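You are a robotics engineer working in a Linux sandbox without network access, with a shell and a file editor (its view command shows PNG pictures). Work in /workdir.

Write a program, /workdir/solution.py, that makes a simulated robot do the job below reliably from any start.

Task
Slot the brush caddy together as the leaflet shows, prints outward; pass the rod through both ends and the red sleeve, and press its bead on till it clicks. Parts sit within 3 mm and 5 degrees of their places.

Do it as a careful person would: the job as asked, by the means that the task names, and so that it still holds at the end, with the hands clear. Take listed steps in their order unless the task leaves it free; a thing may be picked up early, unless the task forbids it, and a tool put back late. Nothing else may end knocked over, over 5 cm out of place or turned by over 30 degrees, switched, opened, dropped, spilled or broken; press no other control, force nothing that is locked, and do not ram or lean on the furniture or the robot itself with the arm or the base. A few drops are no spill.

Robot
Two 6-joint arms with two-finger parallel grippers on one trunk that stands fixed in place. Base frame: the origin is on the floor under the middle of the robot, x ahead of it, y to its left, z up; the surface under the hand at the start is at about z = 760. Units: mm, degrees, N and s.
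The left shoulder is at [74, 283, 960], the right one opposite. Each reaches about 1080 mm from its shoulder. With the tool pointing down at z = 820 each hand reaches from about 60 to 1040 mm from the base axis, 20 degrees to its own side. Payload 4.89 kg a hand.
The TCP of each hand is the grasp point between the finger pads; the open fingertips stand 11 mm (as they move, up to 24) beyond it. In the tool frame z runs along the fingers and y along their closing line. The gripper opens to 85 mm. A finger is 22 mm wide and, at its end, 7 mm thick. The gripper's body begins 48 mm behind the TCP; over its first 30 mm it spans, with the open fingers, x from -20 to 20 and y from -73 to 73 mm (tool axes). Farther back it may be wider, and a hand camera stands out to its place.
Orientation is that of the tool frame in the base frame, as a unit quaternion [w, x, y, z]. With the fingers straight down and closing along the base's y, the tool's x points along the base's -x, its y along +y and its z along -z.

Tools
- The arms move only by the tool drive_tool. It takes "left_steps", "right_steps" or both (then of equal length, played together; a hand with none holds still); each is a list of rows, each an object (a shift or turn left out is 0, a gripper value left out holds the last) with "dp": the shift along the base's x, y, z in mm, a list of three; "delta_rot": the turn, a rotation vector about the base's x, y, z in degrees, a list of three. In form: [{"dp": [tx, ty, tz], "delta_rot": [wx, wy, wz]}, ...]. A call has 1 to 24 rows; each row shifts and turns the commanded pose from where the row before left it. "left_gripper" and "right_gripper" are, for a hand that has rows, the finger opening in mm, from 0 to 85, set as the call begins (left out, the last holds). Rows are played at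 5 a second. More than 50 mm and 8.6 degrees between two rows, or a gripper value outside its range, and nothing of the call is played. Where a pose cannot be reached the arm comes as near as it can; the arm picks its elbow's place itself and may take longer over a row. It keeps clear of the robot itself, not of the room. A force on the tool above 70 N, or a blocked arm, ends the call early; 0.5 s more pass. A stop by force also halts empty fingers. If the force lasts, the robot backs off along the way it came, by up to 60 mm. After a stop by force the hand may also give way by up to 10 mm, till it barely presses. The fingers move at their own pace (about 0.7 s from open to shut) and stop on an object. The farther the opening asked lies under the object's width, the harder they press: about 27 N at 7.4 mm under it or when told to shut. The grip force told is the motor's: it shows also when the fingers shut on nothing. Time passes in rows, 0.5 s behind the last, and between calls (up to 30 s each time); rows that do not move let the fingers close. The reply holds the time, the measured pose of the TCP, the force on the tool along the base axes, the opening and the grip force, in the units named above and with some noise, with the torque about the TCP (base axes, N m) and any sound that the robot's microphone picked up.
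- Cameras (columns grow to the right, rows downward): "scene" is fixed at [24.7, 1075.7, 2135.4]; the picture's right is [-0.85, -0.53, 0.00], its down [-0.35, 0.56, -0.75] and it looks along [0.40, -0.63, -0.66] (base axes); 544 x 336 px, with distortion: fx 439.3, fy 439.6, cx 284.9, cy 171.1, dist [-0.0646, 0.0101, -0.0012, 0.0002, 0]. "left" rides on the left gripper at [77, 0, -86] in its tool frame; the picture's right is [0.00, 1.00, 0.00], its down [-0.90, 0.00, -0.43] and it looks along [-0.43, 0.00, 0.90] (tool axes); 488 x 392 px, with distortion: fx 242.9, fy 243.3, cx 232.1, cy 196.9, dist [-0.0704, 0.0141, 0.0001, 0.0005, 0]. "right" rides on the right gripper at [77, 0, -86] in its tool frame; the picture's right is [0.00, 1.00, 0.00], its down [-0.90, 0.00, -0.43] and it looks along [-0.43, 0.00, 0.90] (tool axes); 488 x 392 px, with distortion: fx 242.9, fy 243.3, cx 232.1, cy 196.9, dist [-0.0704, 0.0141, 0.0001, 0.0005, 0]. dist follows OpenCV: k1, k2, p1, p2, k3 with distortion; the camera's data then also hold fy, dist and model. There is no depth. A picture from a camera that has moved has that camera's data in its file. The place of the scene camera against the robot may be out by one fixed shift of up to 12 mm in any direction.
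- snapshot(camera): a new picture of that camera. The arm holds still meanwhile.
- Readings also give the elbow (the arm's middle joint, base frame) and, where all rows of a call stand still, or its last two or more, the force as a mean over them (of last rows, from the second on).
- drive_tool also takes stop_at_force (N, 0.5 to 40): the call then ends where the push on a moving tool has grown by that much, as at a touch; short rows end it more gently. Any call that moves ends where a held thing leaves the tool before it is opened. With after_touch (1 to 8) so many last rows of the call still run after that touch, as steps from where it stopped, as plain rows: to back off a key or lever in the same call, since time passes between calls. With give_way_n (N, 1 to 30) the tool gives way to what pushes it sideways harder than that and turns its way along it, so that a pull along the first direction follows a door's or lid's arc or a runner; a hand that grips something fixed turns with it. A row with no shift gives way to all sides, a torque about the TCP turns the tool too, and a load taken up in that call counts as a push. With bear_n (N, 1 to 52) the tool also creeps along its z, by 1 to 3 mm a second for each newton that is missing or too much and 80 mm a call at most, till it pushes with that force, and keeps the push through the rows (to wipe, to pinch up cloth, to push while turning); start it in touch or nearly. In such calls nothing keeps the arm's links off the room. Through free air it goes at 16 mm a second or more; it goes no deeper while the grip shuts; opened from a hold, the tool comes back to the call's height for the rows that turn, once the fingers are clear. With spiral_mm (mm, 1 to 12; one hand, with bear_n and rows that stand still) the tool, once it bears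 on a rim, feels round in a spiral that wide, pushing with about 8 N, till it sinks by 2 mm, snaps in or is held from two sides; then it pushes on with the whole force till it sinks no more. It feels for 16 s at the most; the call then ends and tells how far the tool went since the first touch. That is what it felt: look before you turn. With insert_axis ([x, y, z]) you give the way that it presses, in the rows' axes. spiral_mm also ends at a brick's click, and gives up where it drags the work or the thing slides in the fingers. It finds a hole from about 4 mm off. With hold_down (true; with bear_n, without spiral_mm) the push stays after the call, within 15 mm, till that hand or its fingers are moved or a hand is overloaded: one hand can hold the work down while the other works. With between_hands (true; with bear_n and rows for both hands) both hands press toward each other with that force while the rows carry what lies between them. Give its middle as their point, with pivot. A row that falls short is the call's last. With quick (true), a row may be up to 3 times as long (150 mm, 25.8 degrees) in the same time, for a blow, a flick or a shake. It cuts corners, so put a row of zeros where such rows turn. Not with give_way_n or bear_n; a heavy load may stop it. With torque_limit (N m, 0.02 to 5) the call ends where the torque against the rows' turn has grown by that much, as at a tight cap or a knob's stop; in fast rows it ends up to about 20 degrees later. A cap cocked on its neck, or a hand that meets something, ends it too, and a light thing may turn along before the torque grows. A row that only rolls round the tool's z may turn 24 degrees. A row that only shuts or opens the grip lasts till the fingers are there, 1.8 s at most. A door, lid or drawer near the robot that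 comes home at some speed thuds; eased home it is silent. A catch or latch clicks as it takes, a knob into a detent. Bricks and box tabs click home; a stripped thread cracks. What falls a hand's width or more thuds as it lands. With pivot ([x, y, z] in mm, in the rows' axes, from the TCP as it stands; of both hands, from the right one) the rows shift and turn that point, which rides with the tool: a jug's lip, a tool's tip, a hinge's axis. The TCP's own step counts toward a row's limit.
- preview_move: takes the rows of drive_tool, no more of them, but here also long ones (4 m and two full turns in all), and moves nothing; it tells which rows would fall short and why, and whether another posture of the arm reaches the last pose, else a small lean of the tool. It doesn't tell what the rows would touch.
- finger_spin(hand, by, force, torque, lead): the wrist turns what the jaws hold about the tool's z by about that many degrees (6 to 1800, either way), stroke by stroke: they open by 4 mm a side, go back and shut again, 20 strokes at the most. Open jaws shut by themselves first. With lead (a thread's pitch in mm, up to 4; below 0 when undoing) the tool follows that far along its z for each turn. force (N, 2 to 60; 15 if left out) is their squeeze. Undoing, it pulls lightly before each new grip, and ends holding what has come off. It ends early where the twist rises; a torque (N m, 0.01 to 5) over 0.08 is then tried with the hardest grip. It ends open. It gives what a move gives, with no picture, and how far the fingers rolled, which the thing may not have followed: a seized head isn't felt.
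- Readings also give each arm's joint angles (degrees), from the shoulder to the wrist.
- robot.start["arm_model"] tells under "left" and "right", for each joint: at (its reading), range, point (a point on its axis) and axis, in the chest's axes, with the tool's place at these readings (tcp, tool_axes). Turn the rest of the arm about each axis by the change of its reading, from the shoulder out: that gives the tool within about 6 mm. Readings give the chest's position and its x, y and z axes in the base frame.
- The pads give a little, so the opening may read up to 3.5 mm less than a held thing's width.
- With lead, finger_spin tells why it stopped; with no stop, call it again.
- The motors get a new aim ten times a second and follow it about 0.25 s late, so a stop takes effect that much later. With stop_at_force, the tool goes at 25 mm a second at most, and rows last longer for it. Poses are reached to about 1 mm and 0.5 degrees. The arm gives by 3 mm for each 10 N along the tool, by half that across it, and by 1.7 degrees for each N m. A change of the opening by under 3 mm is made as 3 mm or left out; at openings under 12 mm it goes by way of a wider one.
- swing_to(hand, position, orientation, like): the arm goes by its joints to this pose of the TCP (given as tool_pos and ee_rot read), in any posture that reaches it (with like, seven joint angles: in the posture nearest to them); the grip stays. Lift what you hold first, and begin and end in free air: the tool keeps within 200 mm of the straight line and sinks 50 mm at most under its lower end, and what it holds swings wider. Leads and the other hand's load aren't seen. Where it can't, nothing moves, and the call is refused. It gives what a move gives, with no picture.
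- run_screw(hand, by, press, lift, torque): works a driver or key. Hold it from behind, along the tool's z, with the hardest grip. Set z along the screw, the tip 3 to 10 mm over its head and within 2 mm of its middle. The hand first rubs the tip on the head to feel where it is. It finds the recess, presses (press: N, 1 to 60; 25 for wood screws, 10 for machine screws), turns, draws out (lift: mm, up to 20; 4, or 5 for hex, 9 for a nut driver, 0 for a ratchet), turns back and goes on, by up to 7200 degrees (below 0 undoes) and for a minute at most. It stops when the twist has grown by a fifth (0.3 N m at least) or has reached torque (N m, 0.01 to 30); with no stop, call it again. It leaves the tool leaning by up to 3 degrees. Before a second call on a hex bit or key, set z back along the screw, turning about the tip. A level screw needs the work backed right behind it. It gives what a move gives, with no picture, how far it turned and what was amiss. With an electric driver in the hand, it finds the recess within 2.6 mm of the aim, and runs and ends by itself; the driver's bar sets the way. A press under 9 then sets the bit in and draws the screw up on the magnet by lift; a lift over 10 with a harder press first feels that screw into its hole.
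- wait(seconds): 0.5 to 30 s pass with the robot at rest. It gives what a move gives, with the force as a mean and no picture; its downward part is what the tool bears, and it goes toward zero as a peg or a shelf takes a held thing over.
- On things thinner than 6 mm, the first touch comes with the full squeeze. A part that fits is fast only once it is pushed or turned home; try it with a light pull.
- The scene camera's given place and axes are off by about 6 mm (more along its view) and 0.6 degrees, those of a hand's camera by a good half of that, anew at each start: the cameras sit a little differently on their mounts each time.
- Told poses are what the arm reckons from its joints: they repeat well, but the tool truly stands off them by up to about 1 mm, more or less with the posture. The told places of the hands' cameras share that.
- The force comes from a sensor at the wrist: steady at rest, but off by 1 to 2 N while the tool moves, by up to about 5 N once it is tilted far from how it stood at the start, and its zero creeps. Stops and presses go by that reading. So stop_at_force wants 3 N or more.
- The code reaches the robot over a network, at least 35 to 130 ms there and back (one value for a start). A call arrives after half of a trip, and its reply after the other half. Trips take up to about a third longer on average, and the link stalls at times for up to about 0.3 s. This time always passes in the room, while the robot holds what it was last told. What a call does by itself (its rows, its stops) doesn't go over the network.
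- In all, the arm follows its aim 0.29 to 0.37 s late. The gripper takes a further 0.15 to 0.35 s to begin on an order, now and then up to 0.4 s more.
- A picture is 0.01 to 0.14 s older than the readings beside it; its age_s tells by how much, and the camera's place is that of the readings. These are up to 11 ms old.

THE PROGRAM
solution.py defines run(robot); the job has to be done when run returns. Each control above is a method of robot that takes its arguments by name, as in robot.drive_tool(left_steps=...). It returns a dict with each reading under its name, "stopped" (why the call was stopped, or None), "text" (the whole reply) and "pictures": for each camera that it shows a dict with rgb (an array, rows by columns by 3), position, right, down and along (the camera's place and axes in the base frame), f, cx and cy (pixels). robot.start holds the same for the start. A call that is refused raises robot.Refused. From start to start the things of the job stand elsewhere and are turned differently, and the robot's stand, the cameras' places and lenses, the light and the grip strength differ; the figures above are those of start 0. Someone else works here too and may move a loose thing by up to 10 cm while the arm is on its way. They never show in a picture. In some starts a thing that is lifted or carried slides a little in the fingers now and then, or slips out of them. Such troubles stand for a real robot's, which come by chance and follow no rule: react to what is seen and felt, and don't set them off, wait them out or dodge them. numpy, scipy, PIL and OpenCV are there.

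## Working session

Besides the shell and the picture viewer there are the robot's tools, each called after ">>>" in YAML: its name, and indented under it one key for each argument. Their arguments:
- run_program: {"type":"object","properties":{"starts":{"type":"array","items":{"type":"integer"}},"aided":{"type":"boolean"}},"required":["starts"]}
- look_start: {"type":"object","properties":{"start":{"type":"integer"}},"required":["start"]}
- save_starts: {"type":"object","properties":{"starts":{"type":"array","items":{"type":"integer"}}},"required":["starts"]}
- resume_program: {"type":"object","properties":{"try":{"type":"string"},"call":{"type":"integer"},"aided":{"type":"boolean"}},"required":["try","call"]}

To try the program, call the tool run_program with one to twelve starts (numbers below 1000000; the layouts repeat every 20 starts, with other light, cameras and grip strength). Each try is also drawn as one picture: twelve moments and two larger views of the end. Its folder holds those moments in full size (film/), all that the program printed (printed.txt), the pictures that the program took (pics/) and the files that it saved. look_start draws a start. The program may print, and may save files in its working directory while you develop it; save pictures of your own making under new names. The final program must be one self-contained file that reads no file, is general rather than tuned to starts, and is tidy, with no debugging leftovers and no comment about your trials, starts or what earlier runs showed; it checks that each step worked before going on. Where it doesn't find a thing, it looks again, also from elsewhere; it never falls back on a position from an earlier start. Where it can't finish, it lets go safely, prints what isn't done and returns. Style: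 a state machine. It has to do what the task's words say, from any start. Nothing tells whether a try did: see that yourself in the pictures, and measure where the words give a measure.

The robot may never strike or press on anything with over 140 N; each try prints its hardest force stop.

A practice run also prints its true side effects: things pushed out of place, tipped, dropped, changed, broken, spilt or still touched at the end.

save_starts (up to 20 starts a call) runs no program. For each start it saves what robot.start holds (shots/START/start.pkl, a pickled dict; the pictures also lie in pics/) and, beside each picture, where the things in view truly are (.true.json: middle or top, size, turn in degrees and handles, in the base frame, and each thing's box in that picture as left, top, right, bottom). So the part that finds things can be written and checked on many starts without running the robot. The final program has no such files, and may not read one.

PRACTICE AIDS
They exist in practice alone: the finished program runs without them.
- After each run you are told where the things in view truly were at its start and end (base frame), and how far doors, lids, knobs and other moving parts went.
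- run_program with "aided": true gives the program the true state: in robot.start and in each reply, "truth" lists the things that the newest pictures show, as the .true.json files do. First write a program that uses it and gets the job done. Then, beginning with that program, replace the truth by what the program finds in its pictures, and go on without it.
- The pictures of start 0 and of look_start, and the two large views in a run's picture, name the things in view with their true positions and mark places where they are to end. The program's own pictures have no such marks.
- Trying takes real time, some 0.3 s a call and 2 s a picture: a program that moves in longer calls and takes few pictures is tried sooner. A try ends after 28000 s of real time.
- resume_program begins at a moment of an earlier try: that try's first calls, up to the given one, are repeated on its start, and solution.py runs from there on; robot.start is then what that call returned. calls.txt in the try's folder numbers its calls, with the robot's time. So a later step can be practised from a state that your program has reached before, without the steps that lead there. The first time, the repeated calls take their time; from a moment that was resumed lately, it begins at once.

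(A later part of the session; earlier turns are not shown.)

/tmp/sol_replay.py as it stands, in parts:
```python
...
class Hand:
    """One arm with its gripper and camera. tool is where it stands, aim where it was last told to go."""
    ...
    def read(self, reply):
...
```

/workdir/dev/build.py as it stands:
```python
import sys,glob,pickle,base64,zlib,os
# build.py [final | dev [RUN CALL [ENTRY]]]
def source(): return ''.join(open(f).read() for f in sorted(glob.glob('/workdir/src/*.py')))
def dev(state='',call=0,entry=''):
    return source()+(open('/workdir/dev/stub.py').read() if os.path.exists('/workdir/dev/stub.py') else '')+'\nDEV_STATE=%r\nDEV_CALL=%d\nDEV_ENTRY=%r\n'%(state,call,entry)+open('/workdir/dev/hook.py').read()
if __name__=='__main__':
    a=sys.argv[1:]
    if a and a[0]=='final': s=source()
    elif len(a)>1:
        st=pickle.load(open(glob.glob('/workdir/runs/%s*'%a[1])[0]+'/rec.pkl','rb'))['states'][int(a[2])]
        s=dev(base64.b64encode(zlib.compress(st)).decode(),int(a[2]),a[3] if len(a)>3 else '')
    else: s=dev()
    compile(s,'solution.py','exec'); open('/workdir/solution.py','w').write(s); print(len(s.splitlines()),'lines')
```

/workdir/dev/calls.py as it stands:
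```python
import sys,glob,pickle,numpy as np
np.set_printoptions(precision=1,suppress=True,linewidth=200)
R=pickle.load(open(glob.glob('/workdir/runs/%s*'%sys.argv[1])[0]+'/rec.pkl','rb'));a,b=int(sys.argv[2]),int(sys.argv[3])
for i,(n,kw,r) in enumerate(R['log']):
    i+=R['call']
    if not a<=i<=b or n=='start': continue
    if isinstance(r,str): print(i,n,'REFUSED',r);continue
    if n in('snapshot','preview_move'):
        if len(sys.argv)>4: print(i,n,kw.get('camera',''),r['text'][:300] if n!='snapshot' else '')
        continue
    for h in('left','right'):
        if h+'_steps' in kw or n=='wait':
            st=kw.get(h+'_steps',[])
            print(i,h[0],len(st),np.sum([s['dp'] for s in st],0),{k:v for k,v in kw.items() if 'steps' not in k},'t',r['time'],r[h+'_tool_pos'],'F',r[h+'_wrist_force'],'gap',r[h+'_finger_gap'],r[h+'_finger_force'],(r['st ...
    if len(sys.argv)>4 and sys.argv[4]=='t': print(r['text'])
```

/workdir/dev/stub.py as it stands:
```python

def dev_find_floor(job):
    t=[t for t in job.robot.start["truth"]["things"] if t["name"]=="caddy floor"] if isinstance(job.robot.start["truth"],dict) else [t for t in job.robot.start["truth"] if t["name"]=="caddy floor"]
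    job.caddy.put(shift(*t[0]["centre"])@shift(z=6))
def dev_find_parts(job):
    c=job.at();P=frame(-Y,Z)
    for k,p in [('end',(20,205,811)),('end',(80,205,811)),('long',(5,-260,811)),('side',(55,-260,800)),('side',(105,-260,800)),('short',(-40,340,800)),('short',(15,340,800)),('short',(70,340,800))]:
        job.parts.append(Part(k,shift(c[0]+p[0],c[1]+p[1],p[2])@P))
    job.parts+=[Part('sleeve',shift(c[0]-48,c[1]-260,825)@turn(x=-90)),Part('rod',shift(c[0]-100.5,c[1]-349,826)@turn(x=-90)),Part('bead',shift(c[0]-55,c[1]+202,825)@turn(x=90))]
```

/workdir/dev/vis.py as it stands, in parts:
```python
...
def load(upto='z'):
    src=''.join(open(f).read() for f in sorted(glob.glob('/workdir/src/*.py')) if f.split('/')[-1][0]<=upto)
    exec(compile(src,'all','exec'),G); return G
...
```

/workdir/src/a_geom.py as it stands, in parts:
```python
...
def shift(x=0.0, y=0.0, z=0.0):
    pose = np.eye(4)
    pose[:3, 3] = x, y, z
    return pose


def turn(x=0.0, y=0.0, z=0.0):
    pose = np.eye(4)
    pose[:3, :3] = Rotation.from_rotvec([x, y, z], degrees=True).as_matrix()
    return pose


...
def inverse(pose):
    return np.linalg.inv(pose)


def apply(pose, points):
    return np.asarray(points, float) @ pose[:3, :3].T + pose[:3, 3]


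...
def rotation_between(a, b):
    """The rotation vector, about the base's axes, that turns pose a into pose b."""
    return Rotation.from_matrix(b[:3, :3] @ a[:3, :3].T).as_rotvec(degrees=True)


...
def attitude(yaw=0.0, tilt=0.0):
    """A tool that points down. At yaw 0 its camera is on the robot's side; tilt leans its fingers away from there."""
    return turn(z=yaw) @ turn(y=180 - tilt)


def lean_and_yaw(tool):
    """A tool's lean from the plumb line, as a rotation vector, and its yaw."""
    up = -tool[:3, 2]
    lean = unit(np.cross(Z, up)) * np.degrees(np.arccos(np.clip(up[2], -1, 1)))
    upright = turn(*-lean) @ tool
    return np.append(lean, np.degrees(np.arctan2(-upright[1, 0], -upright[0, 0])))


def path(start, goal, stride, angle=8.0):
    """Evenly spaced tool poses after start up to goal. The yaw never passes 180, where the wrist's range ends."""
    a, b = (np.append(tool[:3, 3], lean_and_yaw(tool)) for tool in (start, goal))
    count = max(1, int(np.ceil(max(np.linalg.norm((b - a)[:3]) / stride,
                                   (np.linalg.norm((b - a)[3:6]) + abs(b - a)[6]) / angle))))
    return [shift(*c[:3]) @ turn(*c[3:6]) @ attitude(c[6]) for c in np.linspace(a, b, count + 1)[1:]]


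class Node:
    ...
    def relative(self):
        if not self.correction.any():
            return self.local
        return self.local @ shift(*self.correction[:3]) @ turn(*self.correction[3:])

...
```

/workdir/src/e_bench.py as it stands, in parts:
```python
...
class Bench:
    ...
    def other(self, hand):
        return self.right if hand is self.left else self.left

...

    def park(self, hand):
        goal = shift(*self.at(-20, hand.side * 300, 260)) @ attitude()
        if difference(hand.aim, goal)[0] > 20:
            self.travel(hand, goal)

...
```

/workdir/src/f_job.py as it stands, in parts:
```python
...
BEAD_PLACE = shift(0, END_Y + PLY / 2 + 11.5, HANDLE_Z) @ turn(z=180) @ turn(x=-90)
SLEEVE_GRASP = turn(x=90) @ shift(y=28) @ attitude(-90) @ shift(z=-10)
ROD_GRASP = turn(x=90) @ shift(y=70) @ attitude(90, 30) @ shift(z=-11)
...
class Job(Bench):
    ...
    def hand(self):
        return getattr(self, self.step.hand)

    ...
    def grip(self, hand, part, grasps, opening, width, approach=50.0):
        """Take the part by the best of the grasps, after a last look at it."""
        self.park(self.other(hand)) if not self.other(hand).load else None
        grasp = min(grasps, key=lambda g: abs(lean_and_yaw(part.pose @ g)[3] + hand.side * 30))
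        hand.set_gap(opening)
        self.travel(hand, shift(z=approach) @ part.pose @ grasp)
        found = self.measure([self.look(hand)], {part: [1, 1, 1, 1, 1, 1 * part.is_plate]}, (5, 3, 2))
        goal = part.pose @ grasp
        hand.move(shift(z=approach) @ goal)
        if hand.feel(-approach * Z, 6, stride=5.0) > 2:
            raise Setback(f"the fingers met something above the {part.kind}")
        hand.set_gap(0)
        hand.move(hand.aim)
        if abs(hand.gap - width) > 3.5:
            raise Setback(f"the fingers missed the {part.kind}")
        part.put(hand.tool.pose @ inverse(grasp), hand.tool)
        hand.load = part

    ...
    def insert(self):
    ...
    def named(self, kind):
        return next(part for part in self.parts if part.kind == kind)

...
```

>>> resume_program:
  try: "009_start1"
  call: 278

```text
start 1: the program ran to its end; ended at 405 s after 3 calls; force stops 0; side effects: none; picture: runs/010_start1/film.png
truly, at the start (base frame, mm): berry end panel middle [550.0, 225.0, 878.0], turned -90.0 degrees; long divider middle [475.0, -240.0, 833.0], turned -90.0 degrees; flower side panel middle [575.0, -240.0, 832.0], turned -90.0 degrees; flower side panel middle [525.0, -240.0, 832.0], turned -90.0 degrees; short divider middle [540.0, 360.0, 828.0], turned -90.0 degrees; short divider middle [485.0, 360.0, 828.0], turned -90.0 degrees; short divider middle [430.0, 360.0, 828.0], turned -90.0 degrees; handle sleeve middle [422.0, -240.0, 825.0], turned 5.0 degrees; handle rod middle [369.0, -236.0, 827.0], turned 180.0 degrees; drying box door middle [801.0, -226.0, 887.0], turned to 0.0 degrees (shut 0.0, open 110.0); mixing cup middle [732.0, 358.0, 795.0], turned -90.0 degrees; paint cup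 middle [720.0, 450.0, 790.0], turned -90.0 degrees; bead jar lid middle [870.0, 460.0, 847.0], turned -90.0 degrees; wax tin middle [750.0, 245.0, 770.0], turned -90.0 degrees; leaflet middle [930.0, -265.0, 1133.0], turned -90.0 degrees; bead bowl middle [850.0, 340.0, 783.0], turned -90.0 degrees
truly, at the end (base frame, mm): berry end panel middle [471.0, -64.0, 879.0], turned 0.0 degrees; berry end panel middle [471.0, 106.0, 879.0], turned -180.0 degrees; long divider middle [471.0, 21.0, 834.0], turned -90.0 degrees; flower side panel middle [516.0, 21.0, 844.0], turned 90.0 degrees; flower side panel middle [426.0, 21.0, 844.0], turned -90.0 degrees; short divider middle [471.0, -22.0, 840.0], turned -2.0 degrees; short divider middle [471.0, 20.0, 840.0], turned 0.0 degrees; short divider middle [471.0, 62.0, 840.0], turned 0.0 degrees; handle sleeve middle [422.0, -240.0, 825.0], turned -44.0 degrees; handle rod middle [369.0, -236.0, 827.0], turned 180.0 degrees; handle bead middle [415.0, 221.0, 825.0], turned -90.0 degrees; caddy floor middle [470.0, 20.0, 806.0], turned -90.0 degrees; caddy work board middle [470.0, 20.0, 793.0], turned -90.0 degrees; sponge middle [750.0, 45.0, 776.0]; felt block middle [725.0, 155.0, 774.0], turned -55.0 degrees; drying box door middle [801.0, -226.0, 887.0], turned to 0.0 degrees (shut 0.0, open 110.0)
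truly, parts that move: drying box door turns from 0 (shut) to 110 (open) degrees: 0 at the start, 0 to 0 on the way, 0 at the end; drying box knob turns from -35 (shut) to 35 (open) degrees: -35 at the start, -35 to -35 on the way, -35 at the end
[take_sleeve] #278 t=0 cpu=1
Traceback (most recent call last):
  File "solution.py", line 1158, in run
    _run(r)
    ~~~~^^^
  File "solution.py", line 1076, in run
    state = state()
  File "solution.py", line 1145, in g
    return f(self)
  File "solution.py", line 955, in take_sleeve
    self.grip(hand, sleeve, [SLEEVE_GRASP], 42, 22)
    ~~~~~~~~~^^^^^^^^^^^^^^^^^^^^^^^^^^^^^^^^^^^^^^
  File "solution.py", line 883, in grip
    self.travel(hand, shift(z=approach) @ part.pose @ grasp)
    ~~~~~~~~~~~^^^^^^^^^^^^^^^^^^^^^^^^^^^^^^^^^^^^^^^^^^^^^
  File "solution.py", line 750, in travel
    raise Setback(f"the {hand.name} hand has no clear way")
<run_path>.Setback: the left hand has no clear way

END #281 t=405 cpu=1
```

```bash
cd /workdir; cat > dev/arm.py <<'E'
import sys,pickle; sys.path.insert(0,'dev')
from vis import *
globals().update(load('a'))
from scipy.optimize import least_squares
S=pickle.load(open('shots/0/start.pkl','rb')); M=S['arm_model']; chest=np.array(S['chest position'])
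def fk(h,q):
    T=np.eye(4);pts=[];J=M[h]['joints'] if 'joints' in M[h] else None
    for j,a in zip(J,q):
        p=np.array(j['point']);pts.append(apply(T,p)+chest)
        T=T@shift(*p)@turn(*np.array(j['axis'])*(a-j['at']))@shift(*-p)
    tool=shift(*M[h]['tcp']);tool[:3,:3]=np.array(M[h]['tool_axes']).T
    return shift(*chest)@T@tool,np.array(pts)
def ik(h,goal):
    q0=np.array([j['at'] for j in M[h]['joints']],float);q0[-1]+=lean_and_yaw(goal)[3]*(1 if h=='left' else -1)
    free=[i for i,j in enumerate(M[h]['joints']) if j['range'][1]-j['range'][0]>1]
    def full(x): q=q0.copy();q[free]=x;return q
    def r(x): T=fk(h,full(x))[0];return np.r_[T[:3,3]-goal[:3,3],5*rotation_between(goal,T)]
    s=least_squares(r,q0[free]);return full(s.x),s.cost
if __name__=='__main__': print(M['right'])
E
python dev/arm.py; python - <<'E'
import pickle
R=pickle.load(open('/workdir/runs/010_start1/rec.pkl','rb'))
for n,k,r in R['log'][1:]: print(n,r['text'][:200].replace('\n',' | '))
E
```

```text
{'at': [11.48, 1.79, 0.0, 91.52, 93.36, 89.95, 11.51], 'range': [[-170.0, 170.0], [-95.0, 112.0], [0.0, 0.0], [2.0, 164.0], [-66.0, 273.0], [-170.0, 170.0], [-175.0, 175.0]], 'point': [[60.0, -420.0, 0.0], [32.5, -284.8, 0.0], [32.5, -284.8, 0.0], [71.6, -410.5, 424.8], [455.1, -332.6, 402.2], [429.9, -208.1, 402.2], [527.9, -188.1, 302.3]], 'axis': [[0.0, 0.0, 1.0], [-0.1991, 0.98, 0.0], [0.0, 0.0, 0.0], [-0.1991, 0.98, 0.0], [0.1991, -0.98, 0.0], [-0.98, -0.1991, -0.0009], [0.0007, 0.001, -1.0]], 'slides': [False, False, False, False, False, False, False], 'tcp': [528.0, -188.0, 160.2], 'tool_axes': [[-1.0, 0.0005, -0.0007], [0.0005, 1.0, 0.001], [0.0007, 0.001, -1.0]]}
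preview_move every row is in reach
drive_tool time: 403.3 | left_tool_pos: [442.4, -21.0, 943.5] | left_ee_rot: [0.327, -0.004, 0.945, -0.001] | left_wrist_force: [-0.7, -2.7, -0.4] | left_moment: [0.29, -0.11, 0.24] | left_finger_gap: 14.8 | left_finger_for
drive_tool time: 404.8 | left_tool_pos: [442.5, -20.9, 943.4] | left_ee_rot: [0.327, -0.004, 0.945, -0.001] | left_wrist_force: [-0.7, -2.9, -0.4] | left_mean force: [-0.71, -2.69, -0.5] | left_moment: [0.32, -0.12, 0.26]
```

```bash
cd /workdir; python - <<'E'
s=open('dev/arm.py').read()
i=s.index("def fk");s=s[:i]+'''def fk(h,q):
    m=M[h];T=np.eye(4);pts=[]
    for p,ax,at,a in zip(m['point'],m['axis'],m['at'],q):
        p=np.array(p);pts.append(apply(T,p)+chest)
        T=T@shift(*p)@turn(*np.array(ax)*(a-at))@shift(*-p)
    tool=shift(*m['tcp']);tool[:3,:3]=np.array(m['tool_axes']).T
    tool=shift(*chest)@T@tool
    return tool,np.array(pts+[tool[:3,3]])
def ik(h,goal):
    q0=np.array(M[h]['at'],float);q0[-1]+=lean_and_yaw(goal)[3]*(1 if h=='left' else -1)
    free=[0,1,3,4,5,6]
    def full(x): q=q0.copy();q[free]=x;return q
    def r(x): T=fk(h,full(x))[0];return np.r_[T[:3,3]-goal[:3,3],5*rotation_between(goal,T)]
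    s=least_squares(r,q0[free]);return full(s.x),s.cost
def chain(h,goal):
    q,c=ik(h,goal);p=fk(h,q)[1];return np.vstack([np.linspace(a,b,12) for a,b in zip(p,p[1:])]),q,c
from scipy.spatial.distance import cdist
np.set_printoptions(precision=0,suppress=True,linewidth=200)
if __name__=='__main__':
  for park in [(-20,-400,260),(60,-400,260),(-150,-420,260),(-20,-420,400),(100,-400,400),(-200,-400,400),(100,-350,300),(-20,-420,500)]:
    out=[]
    for fx,fy in [(420,20),(420,-80),(620,20),(620,-130),(470,-80)]:
        f=np.array([fx,fy,812.])
        R,qr,cr=chain('right',shift(*f+park)@attitude())
        d=[]
        for z in (23,110):
            L,ql,cl=chain('left',shift(*f+(-48,-232,z))@attitude(-90)); d.append(cdist(L,R).min())
        out.append((int(min(d)),int(R[:,1].min()-fy),int(cr+cl)))
    print(park,out)
  for fx,fy in [(420,20),(420,-80),(620,20),(620,-130),(470,-80)]:
        f=np.array([fx,fy,812.]);print(chain('left',shift(*f+(-48,-232,23))@attitude(-90))[1], chain('right',shift(*f+(-100,-284,24))@attitude(90,30))[0][:,1].min()-fy)
'''
open('dev/arm.py','w').write(s)
E
python dev/arm.py
```

```text
(-20, -400, 260) [(170, -493, 0), (170, -452, 0), (170, -507, 0), (194, -471, 292), (170, -463, 0)]
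(60, -400, 260) [(199, -501, 0), (199, -468, 0), (199, -510, 0), (225, -479, 292), (199, -476, 0)]
(-150, -420, 260) [(214, -469, 0), (194, -420, 0), (214, -513, 0), (227, -464, 292), (214, -434, 0)]
(-20, -420, 400) [(240, -505, 0), (218, -464, 0), (240, -522, 0), (262, -486, 292), (240, -476, 0)]
(100, -400, 400) [(268, -503, 0), (235, -474, 0), (268, -511, 0), (292, -482, 292), (268, -480, 0)]
(-200, -400, 400) [(244, -440, 0), (192, -399, 0), (248, -495, 0), (272, -438, 292), (240, -399, 0)]
(100, -350, 300) [(195, -466, 0), (195, -439, 0), (195, -470, 0), (219, -442, 292), (195, -443, 0)]
(-20, -420, 500) [(271, -505, 0), (218, -464, 0), (303, -522, 0), (329, -486, 292), (267, -476, 0)]
[ 53.  38.   0.  85. 123.  90. -37.] -483.66810829429437
[ 57.  50.   0.  64. 114.  90. -33.] -431.7482028635083
[ 42.  52.   0.  59. 111.  90. -48.] -507.4808526893371
[ 48.  82.   0.   0.  84.  90. -42.] -465.85745592380067
[ 54.  53.   0.  58. 111.  90. -36.] -449.8907612694295
```

```bash
cd /workdir; python - <<'E'
s=open('src/e_bench.py').read()
s=s.replace('''    def park(self, hand):
        goal = shift(*self.at(-20, hand.side * 300, 260)) @ attitude()
''','''    def park(self, hand, far=False):
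        goal = shift(*self.at(40, hand.side * 400, 400) if far else self.at(-20, hand.side * 300, 260)) @ attitude()
''')
open('src/e_bench.py','w').write(s)
s=open('src/f_job.py').read()
s=s.replace("self.park(self.other(hand)) if not self.other(hand).load else None","self.park(self.other(hand), far=hand.side * (part.middle - self.at())[1] < -100) if not self.other(hand).load else None")
s=s.replace("shift(y=28) @ attitude(-90) @ shift(z=-10)","shift(y=30) @ attitude(-90, 25) @ shift(z=-11)")
open('src/f_job.py','w').write(s)
E
python dev/build.py dev 009 278 take_sleeve
```

```text
1162 lines
```

>>> resume_program:
  try: "009_start1"
  call: 278

```text
start 1: the program ran to its end; ended at 637 s after 197 calls; force stops 0; side effects: none; picture: runs/011_start1/film.png
truly, at the start (base frame, mm): berry end panel middle [550.0, 225.0, 878.0], turned -90.0 degrees; long divider middle [475.0, -240.0, 833.0], turned -90.0 degrees; flower side panel middle [575.0, -240.0, 832.0], turned -90.0 degrees; flower side panel middle [525.0, -240.0, 832.0], turned -90.0 degrees; short divider middle [540.0, 360.0, 828.0], turned -90.0 degrees; short divider middle [485.0, 360.0, 828.0], turned -90.0 degrees; short divider middle [430.0, 360.0, 828.0], turned -90.0 degrees; handle sleeve middle [422.0, -240.0, 825.0], turned 5.0 degrees; handle rod middle [369.0, -236.0, 827.0], turned 180.0 degrees; drying box door middle [801.0, -226.0, 887.0], turned to 0.0 degrees (shut 0.0, open 110.0); mixing cup middle [732.0, 358.0, 795.0], turned -90.0 degrees; paint cup middle [720.0, 450.0, 790.0], turned -90.0 degrees; bead jar lid middle [870.0, 460.0, 847.0], turned -90.0 degrees; wax tin middle [750.0, 245.0, 770.0], turned -90.0 degrees; leaflet middle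 [930.0, -265.0, 1133.0], turned -90.0 degrees; bead bowl middle [850.0, 340.0, 783.0], turned -90.0 degrees
truly, at the end (base frame, mm): berry end panel middle [471.0, -65.0, 879.0], turned 0.0 degrees; berry end panel middle [471.0, 103.0, 879.0], turned 180.0 degrees; long divider middle [471.0, 19.0, 834.0], turned -90.0 degrees; flower side panel middle [516.0, 19.0, 844.0], turned 90.0 degrees; flower side panel middle [426.0, 19.0, 844.0], turned -90.0 degrees; short divider middle [470.0, -22.0, 840.0], turned -2.0 degrees; short divider middle [471.0, 20.0, 840.0], turned 0.0 degrees; short divider middle [471.0, 62.0, 840.0], turned 0.0 degrees; handle sleeve middle [471.0, 19.0, 879.0], turned 0.0 degrees; handle rod middle [474.0, -173.0, 825.0], turned 36.0 degrees; handle bead middle [473.0, 121.0, 823.0], turned 91.0 degrees; drying box door middle [801.0, -226.0, 887.0], turned to 0.0 degrees (shut 0.0, open 110.0); caddy floor middle [470.0, 20.0, 806.0], turned -90.0 degrees; mixing cup middle [732.0, 358.0, 795.0], turned -90.0 degrees; caddy work board middle [470.0, 20.0, 793.0], turned -90.0 degrees; paint cup middle [720.0, 450.0, 790.0], turned -90.0 degrees
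truly, parts that move: drying box door turns from 0 (shut) to 110 (open) degrees: 0 at the start, 0 to 0 on the way, 0 at the end; drying box knob turns from -35 (shut) to 35 (open) degrees: -35 at the start, -35 to -35 on the way, -35 at the end
2 0.1 0. ] 0.47/36 0.04/69 | floor 0.84/894
   M12 #371 bead d[-0.1  0.2  0.2] r[ 0.5 -0.   0. ] 0.93/83 0.87/28
      rod d[ 0.  -0.   1.8] r[0.1 0.  0. ] 0.46/30 0.07/68 | floor 0.85/894
[press_bead] #377 t=536 cpu=13
0 [473.8 139.6 961.6] [-0.3 -0.5  0.2] 22.1 [ 470.2 -101.4  949.4] [-0.6 -0.4 -0.1] []
1 [473.6 138.4 961.5] [ 0.2 -0.2  0. ] 22.1 [ 470.2 -101.4  949.5] [-0.5 -0.4  0.3] []
2 [473.5 138.4 961.4] [ 0.  -0.2  0. ] 22.1 [ 470.2 -101.4  949.4] [-0.4 -0.6  0.1] []
3 [473.2 137.3 961.4] [-0.1 -0.4  0. ] 22.1 [ 470.2 -101.4  949.4] [-0.4 -0.4  0. ] []
4 [473.9 136.  961.3] [ 0.1 -0.6  0.2] 22.1 [ 470.2 -101.4  949.4] [-0.3 -0.5 -0.1] []
5 [473.5 135.1 961.5] [ 0.4 -0.3  0.1] 22.1 [ 470.2 -101.4  949.4] [-0.4 -0.6  0.1] []
6 [473.  133.6 961.5] [ 0.1 -0.4  0.2] 22.1 [ 470.2 -101.4  949.4] [-0.4 -0.4  0.1] []
7 [473.6 132.8 961.6] [0.1 0.  0.1] 22.1 [ 470.2 -101.4  949.4] [-0.4 -0.5  0.1] []
8 [473.2 131.2 961.6] [ 0.2 -0.3  0.2] 22.1 [ 470.2 -101.4  949.4] [-0.4 -0.3 -0.2] []
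9 [473.2 131.2 961.6] [ 0.2 -0.3  0.1] 22.1 [ 470.2 -101.4  949.4] [-0.4 -0.5  0.1] []
10 [473.1 129.7 961.5] [ 0.3 -0.5  0. ] 22.1 [ 470.2 -101.4  949.4] [-0.5 -0.6  0. ] []
11 [473.7 128.9 961.4] [-0.2 -0.2  0.2] 22.1 [ 470.2 -101.4  949.5] [-0.3 -0.5  0.1] []
12 [473.2 127.4 961.4] [ 0.1 -0.3  0.2] 22.1 [ 470.2 -101.4  949.4] [-0.3 -0.5  0. ] []
13 [473.8 126.8 961.4] [ 0.  -0.4  0.1] 22.1 [ 470.2 -101.4  949.4] [-0.4 -0.6 -0.1] []
14 [473.6 125.5 962.3] [ 0.2 -0.5  0. ] 22.1 [ 470.2 -101.4  949.4] [-0.3 -0.4  0. ] []
15 [473.7 125.3 962.4] [ 0.  -0.4 -0.3] 22.1 [ 470.2 -101.4  949.5] [-0.5 -0.4  0. ] []
0 [473.2 124.1 962.6] [ 0.3 -0.7 -0.2] 22.1 [ 470.6 -100.   949.5] [-0.3 -0.4  0.1] []
1 [473.7 123.2 962.4] [ 0.  -0.5 -0.2] 22.1 [ 470.6 -100.1  949.5] [-0.3 -0.3  0.2] []
2 [473.7 123.2 962.4] [ 0.  -0.6 -0.1] 22.1 [470.1 -99.1 949.5] [-0.5 -0.4  0.4] []
3 [473.5 121.8 962.5] [ 0.  -0.5 -0.1] 22.1 [470.4 -97.6 949.4] [-0.4 -0.7  0.2] []
4 [473.5 121.8 962.5] [-0.2 -0.4 -0.2] 22.1 [470.4 -97.7 949.4] [-0.1 -0.7  0.3] []
5 [473.  120.5 962.3] [ 0.1 -0.4 -0.2] 22.1 [470.8 -96.5 949.4] [-0.3 -0.4  0.4] []
6 [473.6 119.7 962.5] [-0.3  0.3 -0.1] 22.1 [470.8 -96.5 949.5] [-0.4 -0.5  0.5] []
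7 [473.6 119.7 962.5] [-0.5  0.1 -0.3] 22.1 [470.2 -95.3 949.4] [-0.3 -0.4  0. ] []
8 [473.5 118.7 962.2] [0.  1.5 0.4] 22.1 [470.3 -94.  949.4] [-0.1 -0.7  0.1] []
9 [473.9 118.3 962.5] [-0.1  1.6  0.3] 22.1 [470.3 -94.  949.5] [-0.1 -0.8  0.1] []
   #462 heard: thud
END #475 t=637 cpu=13
```

```bash
cd /workdir; head -48 runs/011_start1/printed.txt; python dev/replay.py 011 show=2,4,6,7,8,9 sc=1.3 cols=3 | tail -1
```

```text
[take_sleeve] #278 t=0 cpu=1
   M1 #284 sleeve d[ 0.5  0.6 -0.3] r[-0.1  0.1 -0. ] 0.84/486 | floor 0.00/0
[hold_sleeve] #289 t=419 cpu=2
   M2 #295 sleeve d[ 0.5 -1.7 -1.6] r[ 0.1  0.1 -0. ] 0.80/378 0.90/256 | floor 0.87/549
left 0.29999999999961346
   M3 #299 sleeve d[-0.  -0.3  0.5] r[ 0.1 -0.   0. ] 0.93/143 0.88/259 | floor 0.87/809
(np.float64(2.6632498104686326), np.float64(0.43912574902733487))
   M4 #302 sleeve d[ 0.  -0.   0.1] r[0. 0. 0.] 0.92/134 0.89/256 | floor 0.83/808
(np.float64(3.072995985881186), np.float64(0.14268252062926723))
[take_rod] #303 t=438 cpu=5
   M5 #307 rod d[-0.4  0.3  0.8] r[-0.1  0.   0. ] 0.87/517 | floor 0.82/211
[start_rod] #312 t=452 cpu=6
   M6 #316 rod d[-1.  -0.5 -0.7] r[ 0.7 -0.1  0. ] 0.72/323 0.00/0
      sleeve d[-0.   0.7  0.5] r[-0.6  0.  -0. ] 0.87/5 0.97/125 | floor 0.84/404
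   M7 #319 rod d[-0.   0.2  0.1] r[ 0.2  0.  -0. ] 0.72/323 0.00/0
      sleeve d[ 0.  -0.1 -0.6] r[0.2 0.1 0. ] 0.35/5 0.97/126 | floor 0.81/384
left -0.499869216864133 [-0.4 -0.5 -1. ]
left 0.10040468162164097 [-0.5 -3.2 -0.6]
left 9.800461710741345 [-0.4 -1.6 -1.2]
left 69.70046173166033 [-0.3 -2.4 -0.5]
   #329 heard: thud
[push_rod] #330 t=468 cpu=7
   M8 #335 rod d[ 0.1 -0.1  0.5] r[ 0.5  0.4 -0. ] 0.00/0 0.37/487
      sleeve d[-0.  -1.3  1.5] r[ 0.6 -0.3 -0. ] 0.87/128 0.86/192 | floor 0.88/671
left -0.011336365557127238 [-0.2 -0.4 -0.2]
left 0.40075075806145627 [ 0.2 -0.5 -0.1]
left 0.20081110231660124 [-0.2 -0.2  0. ]
   M9 #350 rod d[ 0.1 -0.1 -0.7] r[ 0.4  0.2 -0. ] 0.15/58 0.00/0
      sleeve d[-2.6  0.3  0. ] r[-0.1 -0.1 -0. ] 0.28/304 0.00/0 | floor 0.71/428
[take_bead] #350 t=498 cpu=9
   M10 #355 bead d[-0.6 -0.2  0.3] r[0.1 0.1 0. ] 0.93/106 | floor 0.79/148
[offer_bead] #361 t=514 cpu=10
   M11 #368 bead d[-0.4  0.1  2. ] r[ 0.4 -0.1 -0. ] 0.90/81 0.85/37
      rod d[ 0.1 -0.1 -1.2] r[0.2 0.1 0. ] 0.47/36 0.04/69 | floor 0.84/894
   M12 #371 bead d[-0.1  0.2  0.2] r[ 0.5 -0.   0. ] 0.93/83 0.87/28
      rod d[ 0.  -0.   1.8] r[0.1 0.  0. ] 0.46/30 0.07/68 | floor 0.85/894
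[press_bead] #377 t=536 cpu=13
0 [473.8 139.6 961.6] [-0.3 -0.5  0.2] 22.1 [ 470.2 -101.4  949.4] [-0.6 -0.4 -0.1] []
1 [473.6 138.4 961.5] [ 0.2 -0.2  0. ] 22.1 [ 470.2 -101.4  949.5] [-0.5 -0.4  0.3] []
2 [473.5 138.4 961.4] [ 0.  -0.2  0. ] 22.1 [ 470.2 -101.4  949.4] [-0.4 -0.6  0.1] []
3 [473.2 137.3 961.4] [-0.1 -0.4  0. ] 22.1 [ 470.2 -101.4  949.4] [-0.4 -0.4  0. ] []
4 [473.9 136.  961.3] [ 0.1 -0.6  0.2] 22.1 [ 470.2 -101.4  949.4] [-0.3 -0.5 -0.1] []
5 [473.5 135.1 961.5] [ 0.4 -0.3  0.1] 22.1 [ 470.2 -101.4  949.4] [-0.4 -0.6  0.1] []
6 [473.  133.6 961.5] [ 0.1 -0.4  0.2] 22.1 [ 470.2 -101.4  949.4] [-0.4 -0.4  0.1] []
7 [473.6 132.8 961.6] [0.1 0.  0.1] 22.1 [ 470.2 -101.4  949.4] [-0.4 -0.5  0.1] []
8 [473.2 131.2 961.6] [ 0.2 -0.3  0.2] 22.1 [ 470.2 -101.4  949.4] [-0.4 -0.3 -0.2] []
9 [473.2 131.2 961.6] [ 0.2 -0.3  0.1] 22.1 [ 470.2 -101.4  949.4] [-0.4 -0.5  0.1] []
10 [473.1 129.7 961.5] [ 0.3 -0.5  0. ] 22.1 [ 470.2 -101.4  949.4] [-0.5 -0.6  0. ] []
END #350 t=498 cpu=12
```

View /tmp/a.png

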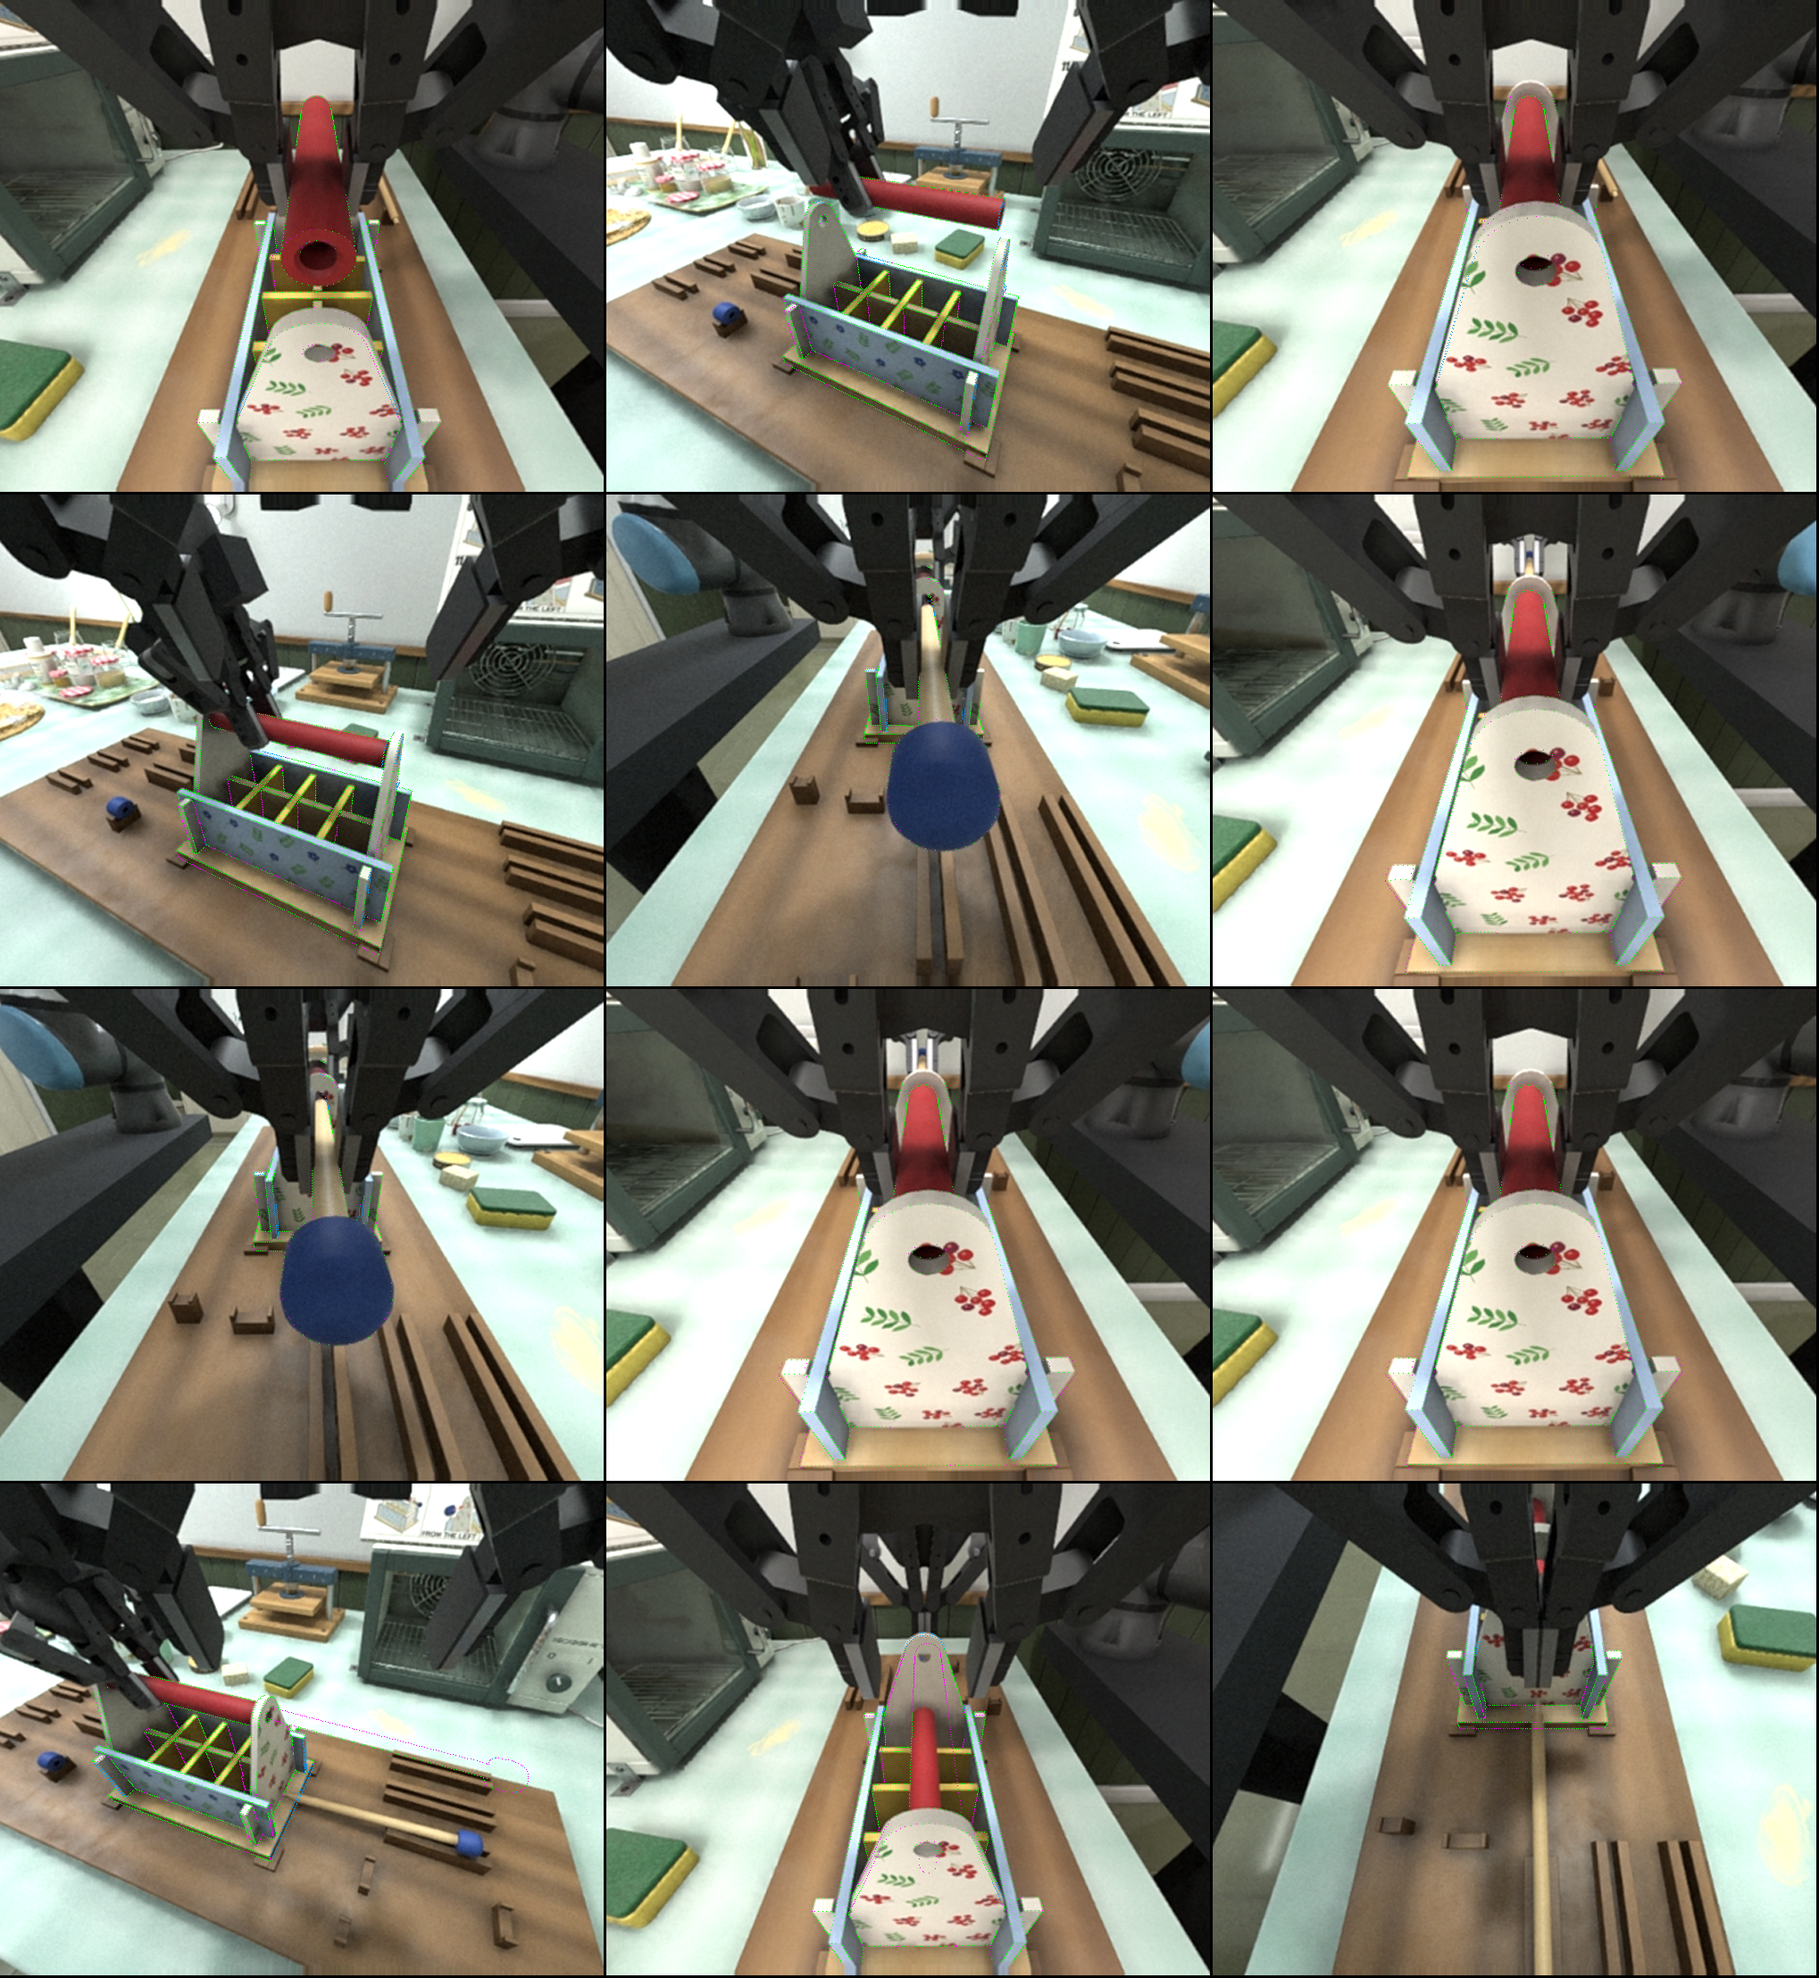

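```bash
cd /workdir; cat > /tmp/pre.py <<'E'
_ti=Hand.take_in
def ti(self,reply,start):
    _ti(self,reply,start)
    e=self.tool.local[:3,3]-self.aim[:3,3]
    print('AIM',self.robot.n,self.name[0],e.round(1),rotation_between(self.aim,self.tool.local).round(1),self.force,(reply['stopped'] or '')[:20])
Hand.take_in=ti
E
python dev/replay.py 011 pre=/tmp/pre.py stop=8 | grep AIM | head -30; python dev/calls.py 009 0 300 | grep stopped | cut -c1-170; python - <<'E'
import pickle,numpy as np
from scipy.spatial.transform import Rotation as Ro
np.set_printoptions(precision=1,suppress=True,linewidth=200)
R=pickle.load(open('/workdir/runs/009_start1/rec.pkl','rb'))
s=R['log'][0][2]
A={h:np.array(s[h+'_tool_pos']) for h in('left','right')};o=''
for i,(n,kw,r) in enumerate(R['log']):
    if n=='drive_tool':
        for h in A:
            for st in kw.get(h+'_steps',[]): A[h]=A[h]+st['dp']
            if h=='left' and h+'_steps' in kw and (i>225 or 55<i<75): o+='%d%s%s '%(i,'*' if r['stopped'] else '',r[h+'_tool_pos']-A[h])
        if r['stopped']: print(r['stopped'])
print(o)
E
```

```text
AIM 280 r [-1.4  0.4  0.4] [-0.1 -0.2  0. ] [-0.4  0.3  0.1] 
AIM 281 l [-0.  -0.1 -0.4] [-0.1 -0.1  0.1] [-1.2 -2.9 -0.4] 
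AIM 283 l [-0.2  0.4  0.3] [0.  0.1 0.1] [ 0.2 -0.4 -0.2] 
AIM 285 l [-0.2 -0.2 -0.2] [0.  0.1 0.1] [-0.2  0.  -0.5] 
AIM 286 l [-0.4  0.   0.2] [0.  0.1 0.1] [-0.1 -0.3 -0.3] 
AIM 287 l [-0.6  0.1 -0. ] [ 0.   0.1 -0. ] [-2.8 -1.4  0.3] 
AIM 288 l [-0.5  0.2 -0. ] [ 0.   0.1 -0. ] [-2.6 -1.   0.3] 
AIM 289 l [-0.4  0.4 -0.2] [0.  0.1 0.1] [-0.4 -0.5 -0.9] 
AIM 291 l [-0.4 -0.1  0.1] [0.1 0.2 0.1] [-0.3 -0.5 -0.4] 
AIM 293 r [-1.7  0.1  0.4] [ 0.   0.  -0.4] [ 0.2 -2.  -0.2] 
AIM 296 l [-0.1  0.  -0.4] [ 0.   0.1 -0.2] [ 0.  -0.5 -0.5] 
AIM 297 l [0.2 0.  0.3] [ 0.   0.1 -0.2] [ 0.  -0.6 -0.4] 
AIM 300 l [ 0.6  0.3 -0.7] [-0.1 -0.2 -0. ] [-0.2 -0.6 -0.4] 
AIM 303 l [ 0.6  0.1 -0.5] [-0.1 -0.2 -0.1] [-0.3 -0.7 -0.3] 
AIM 304 r [-1.6 -0.   0.4] [ 0.1  0.  -0.4] [ 0.4 -1.9 -0.2] 
AIM 306 r [-1.3  0.6  0.3] [ 0.4  0.  -0.1] [-0.4 -0.1 -0.4] 
AIM 308 r [-0.9 -0.2  0.9] [ 0.6  0.1 -0.2] [-0.3 -0.3 -0.4] 
AIM 309 r [-1.4  0.4  0.7] [ 0.6  0.1 -0.2] [-0.6 -0.3 -0.5] 
AIM 310 r [-1.   0.3  1. ] [ 0.1 -0.3 -0.1] [ 1.6 -0.2  0.2] 
AIM 311 r [-1.   0.3  1.1] [ 0.1 -0.3 -0.1] [ 1.7 -0.2  0.4] 
AIM 312 r [-1.7  0.4  0. ] [ 0.2 -0.2 -0.1] [-0.3 -0.2 -1. ] 
AIM 314 r [-0.9  0.3 -0.1] [ 0.1  0.2 -0.5] [-0.6 -0.6 -0.9] 
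AIM 317 r [-1.2  0.4  0.4] [ 0.5  0.1 -0.3] [-0.1 -0.8 -0.6] 
AIM 320 r [-1.2  0.5  0.6] [ 0.3 -0.1 -0.3] [-0.6 -0.7 -0.7] 
AIM 321 r [-1.2  0.5  0.3] [ 0.3 -0.1 -0.3] [-0.4 -0.5 -1. ] 
AIM 323 r [-0.9 -0.1  0.7] [ 0.2 -0.2 -0.4] [-0.5 -3.2 -0.6] 
AIM 325 r [-1.   0.   0.8] [ 0.3 -0.1 -0.3] [-0.4 -1.6 -1.2] stopped in row 3 (ri
AIM 327 r [-1.   0.   0.8] [ 0.2 -0.2 -0.4] [-0.3 -2.4 -0.5] stopped in row 2 (ri
AIM 329 r [-1.  -0.2  0.5] [ 0.4 -0.2 -0.4] [-0.4  0.  -0.5] 
AIM 330 r [-0.9 -0.4  0.2] [ 0.3 -0.1 -0.3] [-0.3 -0.6 -1.3] 
62 l 9 [  0.   0. -17.] {'stop_at_force': 7} t 82.7 [470.3, 104.6, 946.0] F [0.0, -0.4, 0.3] gap 5.9 25.7 stopped in row 9 (left hand): the force on the tool changed 
241 l 12 [  0.    0.  -23.7] {'stop_at_force': 7} t 346.6 [448.6, 19.7, 871.2] F [-0.1, -0.8, 0.2] gap 5.9 25.4 stopped in row 12 (left hand): the force on the tool chang
stopped in row 9 (left hand): the force on the tool changed by as much as was asked; the commanded pose now lies on the row's line, as far along as the tool got
stopped in row 12 (left hand): the force on the tool changed by as much as was asked; the commanded pose now lies on the row's line, as far along as the tool got
58[ 0.1  0.3 -0.2] 61[0.3 0.  0.5] 62*[ 0.1 -0.2  1.6] 63[ 0.1 -0.2  1.6] 64[-0.3  0.2  1.9] 69[-0.1  0.2  1.8] 71[0.5 0.6 1.7] 73[-0.2 -0.3  1.2] 74[0.4 0.2 1.3] 226[-0.8  0.1  1.2] 227[-0.8  0.1  1.1] 228[-0.1  0.1  1.6] 230[-0.5  0.6  1.4] 231[-0.2  0.3  1.7] 236[-0.   0.7  1.7] 239[0.2 1.1 1.6] 240[0.5 0.1 1.4] 241*[ 0.7 -0.2  2.6] 242[-0.   0.9  2.4] 243[-0.   0.3  2.3] 248[-0.   0.2  2.5] 250[-0.4  0.3  2.7] 252[0.4 0.2 2.3] 253[-0.1  0.1  2.5] 254[-0.6  0.1  2.3] 255[-0.6  0.1  2.3] 256[0.1 0.2 2.7] 258[-0.5  0.3  2.4] 259[-0.5  0.3  2.4] 260[-0.3  0.3  2.4] 265[0.6 0.1 2.6] 268[-0.1 -0.4  2.4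] 271[-0.6 -0.1  2.5] 273[-0.3 -0.4  2.1] 274[-0.5 -0.2  2.3] 275[0.3 0.2 2.6] 276[0.3 0.1 2.1] 280[-0.1  0.4  3. ] 
```

```bash
cd /workdir; cat > /tmp/pre.py <<'E'
def DEV_SHOW(k,views,found,job):
    s=job.named('sleeve')
    print('S',(inverse(job.caddy.pose)@s.pose)[:3,3],'caddy',job.at(),[ (v.tool.local[:3,3],v.tool.correction) for v in views],[p.relative[:3,3] for p in job.seated][:2])
    if k==7: raise SystemExit
E
python dev/replay.py 011 pre=/tmp/pre.py | grep '^S'; python dev/calls.py 011 290 304
```

```text
S [ -47.83 -260.37   12.34] caddy [471.62  20.66 812.6 ] [(array([ 424.21, -202.89,  884.92]), array([ 0.01, -0.12, -0.16,  0.01,  0.  ,  0.  ]))] [array([ 0.19, 84.9 ,  0.28]), array([ -0.13, -85.35,   0.31])]
S [  0.59   0.1  164.69] caddy [471.75  20.73 812.62] [(array([472.35,  57.07, 985.59]), array([ 0.04, -0.76, -0.04, -0.07, -0.19,  0.12])), (array([ 390.41,  -42.56, 1031.99]), array([ 0.04, -0.39,  0.54, -0.03, -0.02,  0.03]))] [array([ 0.47, 85.15,  0.66]), array([ -0.03, -84.95,   0.19])]
S [  1.66   1.97 127.31] caddy [471.76  20.81 812.63] [(array([473.02,  58.66, 948.2 ]), array([-0.03, -0.25,  0.22,  0.05, -0.05,  0.04])), (array([ 390.4 ,  -42.76, 1031.97]), array([-0.03, -0.19,  0.25, -0.04, -0.05,  0.01]))] [array([ 0.54, 85.43,  0.39]), array([ -0.07, -84.99,   0.42])]
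S [  1.77   2.03 126.52] caddy [471.76  20.92 812.64] [(array([473.02,  59.03, 947.16]), array([-0.18, -0.23,  0.3 ,  0.03, -0.04,  0.03])), (array([ 390.4 ,  -42.76, 1031.97]), array([-0.1 , -0.1 ,  0.21, -0.04, -0.04, -0.  ]))] [array([ 0.51, 85.37,  0.38]), array([ -0.1 , -84.98,   0.46])]
S [  0.82   0.34 127.68] caddy [471.77  20.95 812.65] [(array([ 370.73, -263.23,  887.26]), array([ 0.28, -0.05, -0.12,  0.  ,  0.02, -0.  ]))] [array([ 0.27, 84.89,  0.18]), array([ -0.17, -85.31,   0.29])]
S [  1.05   2.12 124.52] caddy [471.91  21.13 812.71] [(array([ 471.94, -231.38,  950.17]), array([ 0.  , -0.14, -0.07,  0.03, -0.01,  0.  ])), (array([472.81,  59.02, 947.27]), array([ 0.21, -0.53,  1.52, -0.02,  0.02,  0.02]))] [array([ 0.19, 85.47,  0.96]), array([  0.13, -85.19,   0.51])]
S [  1.04   1.56 124.68] caddy [471.98  21.24 812.75] [(array([ 472.93, -205.58,  949.46]), array([-0.14, -0.3 , -0.09,  0.04,  0.01,  0.01])), (array([472.82,  59.12, 947.27]), array([ 0.25, -0.48,  1.42, -0.02,  0.03,  0.05]))] [array([ 0.2 , 85.5 ,  1.01]), array([ -0.02, -85.09,   0.52])]
291 l 15 [ 47.6 260.4 121.5] {} t 424.1 [470.8, 55.3, 986.6] F [-0.3, -0.5, -0.4] gap 22.1 26.1 
293 r 16 [-118.7  337.2 -181. ] {} t 428.4 [389.8, -41.9, 1032.3] F [0.2, -2.0, -0.2] gap 85.1 0.1 
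296 l 1 [ 0.5  1.6 -1.7] {} t 430.3 [471.6, 57.0, 984.4] F [0.0, -0.5, -0.5] gap 22.1 26.8 
297 l 18 [  0.   0. -36.] {'stop_at_force': 4} t 434.7 [471.9, 57.0, 949.1] F [0.0, -0.6, -0.4] gap 22.1 26.9 
300 l 1 [-0.4 -0.2 -0.1] {} t 436.6 [471.9, 57.1, 948.0] F [-0.2, -0.6, -0.4] gap 22.1 26.8 
303 l 1 [-0.1  0.2 -0.1] {} t 438.5 [471.8, 57.1, 948.1] F [-0.3, -0.7, -0.3] gap 22.1 26.5 
304 r 1 [0. 0. 0.] {'right_gripper': 30} t 440.2 [389.9, -42.0, 1032.3] F [0.4, -1.9, -0.2] gap 30.5 0.0 
```

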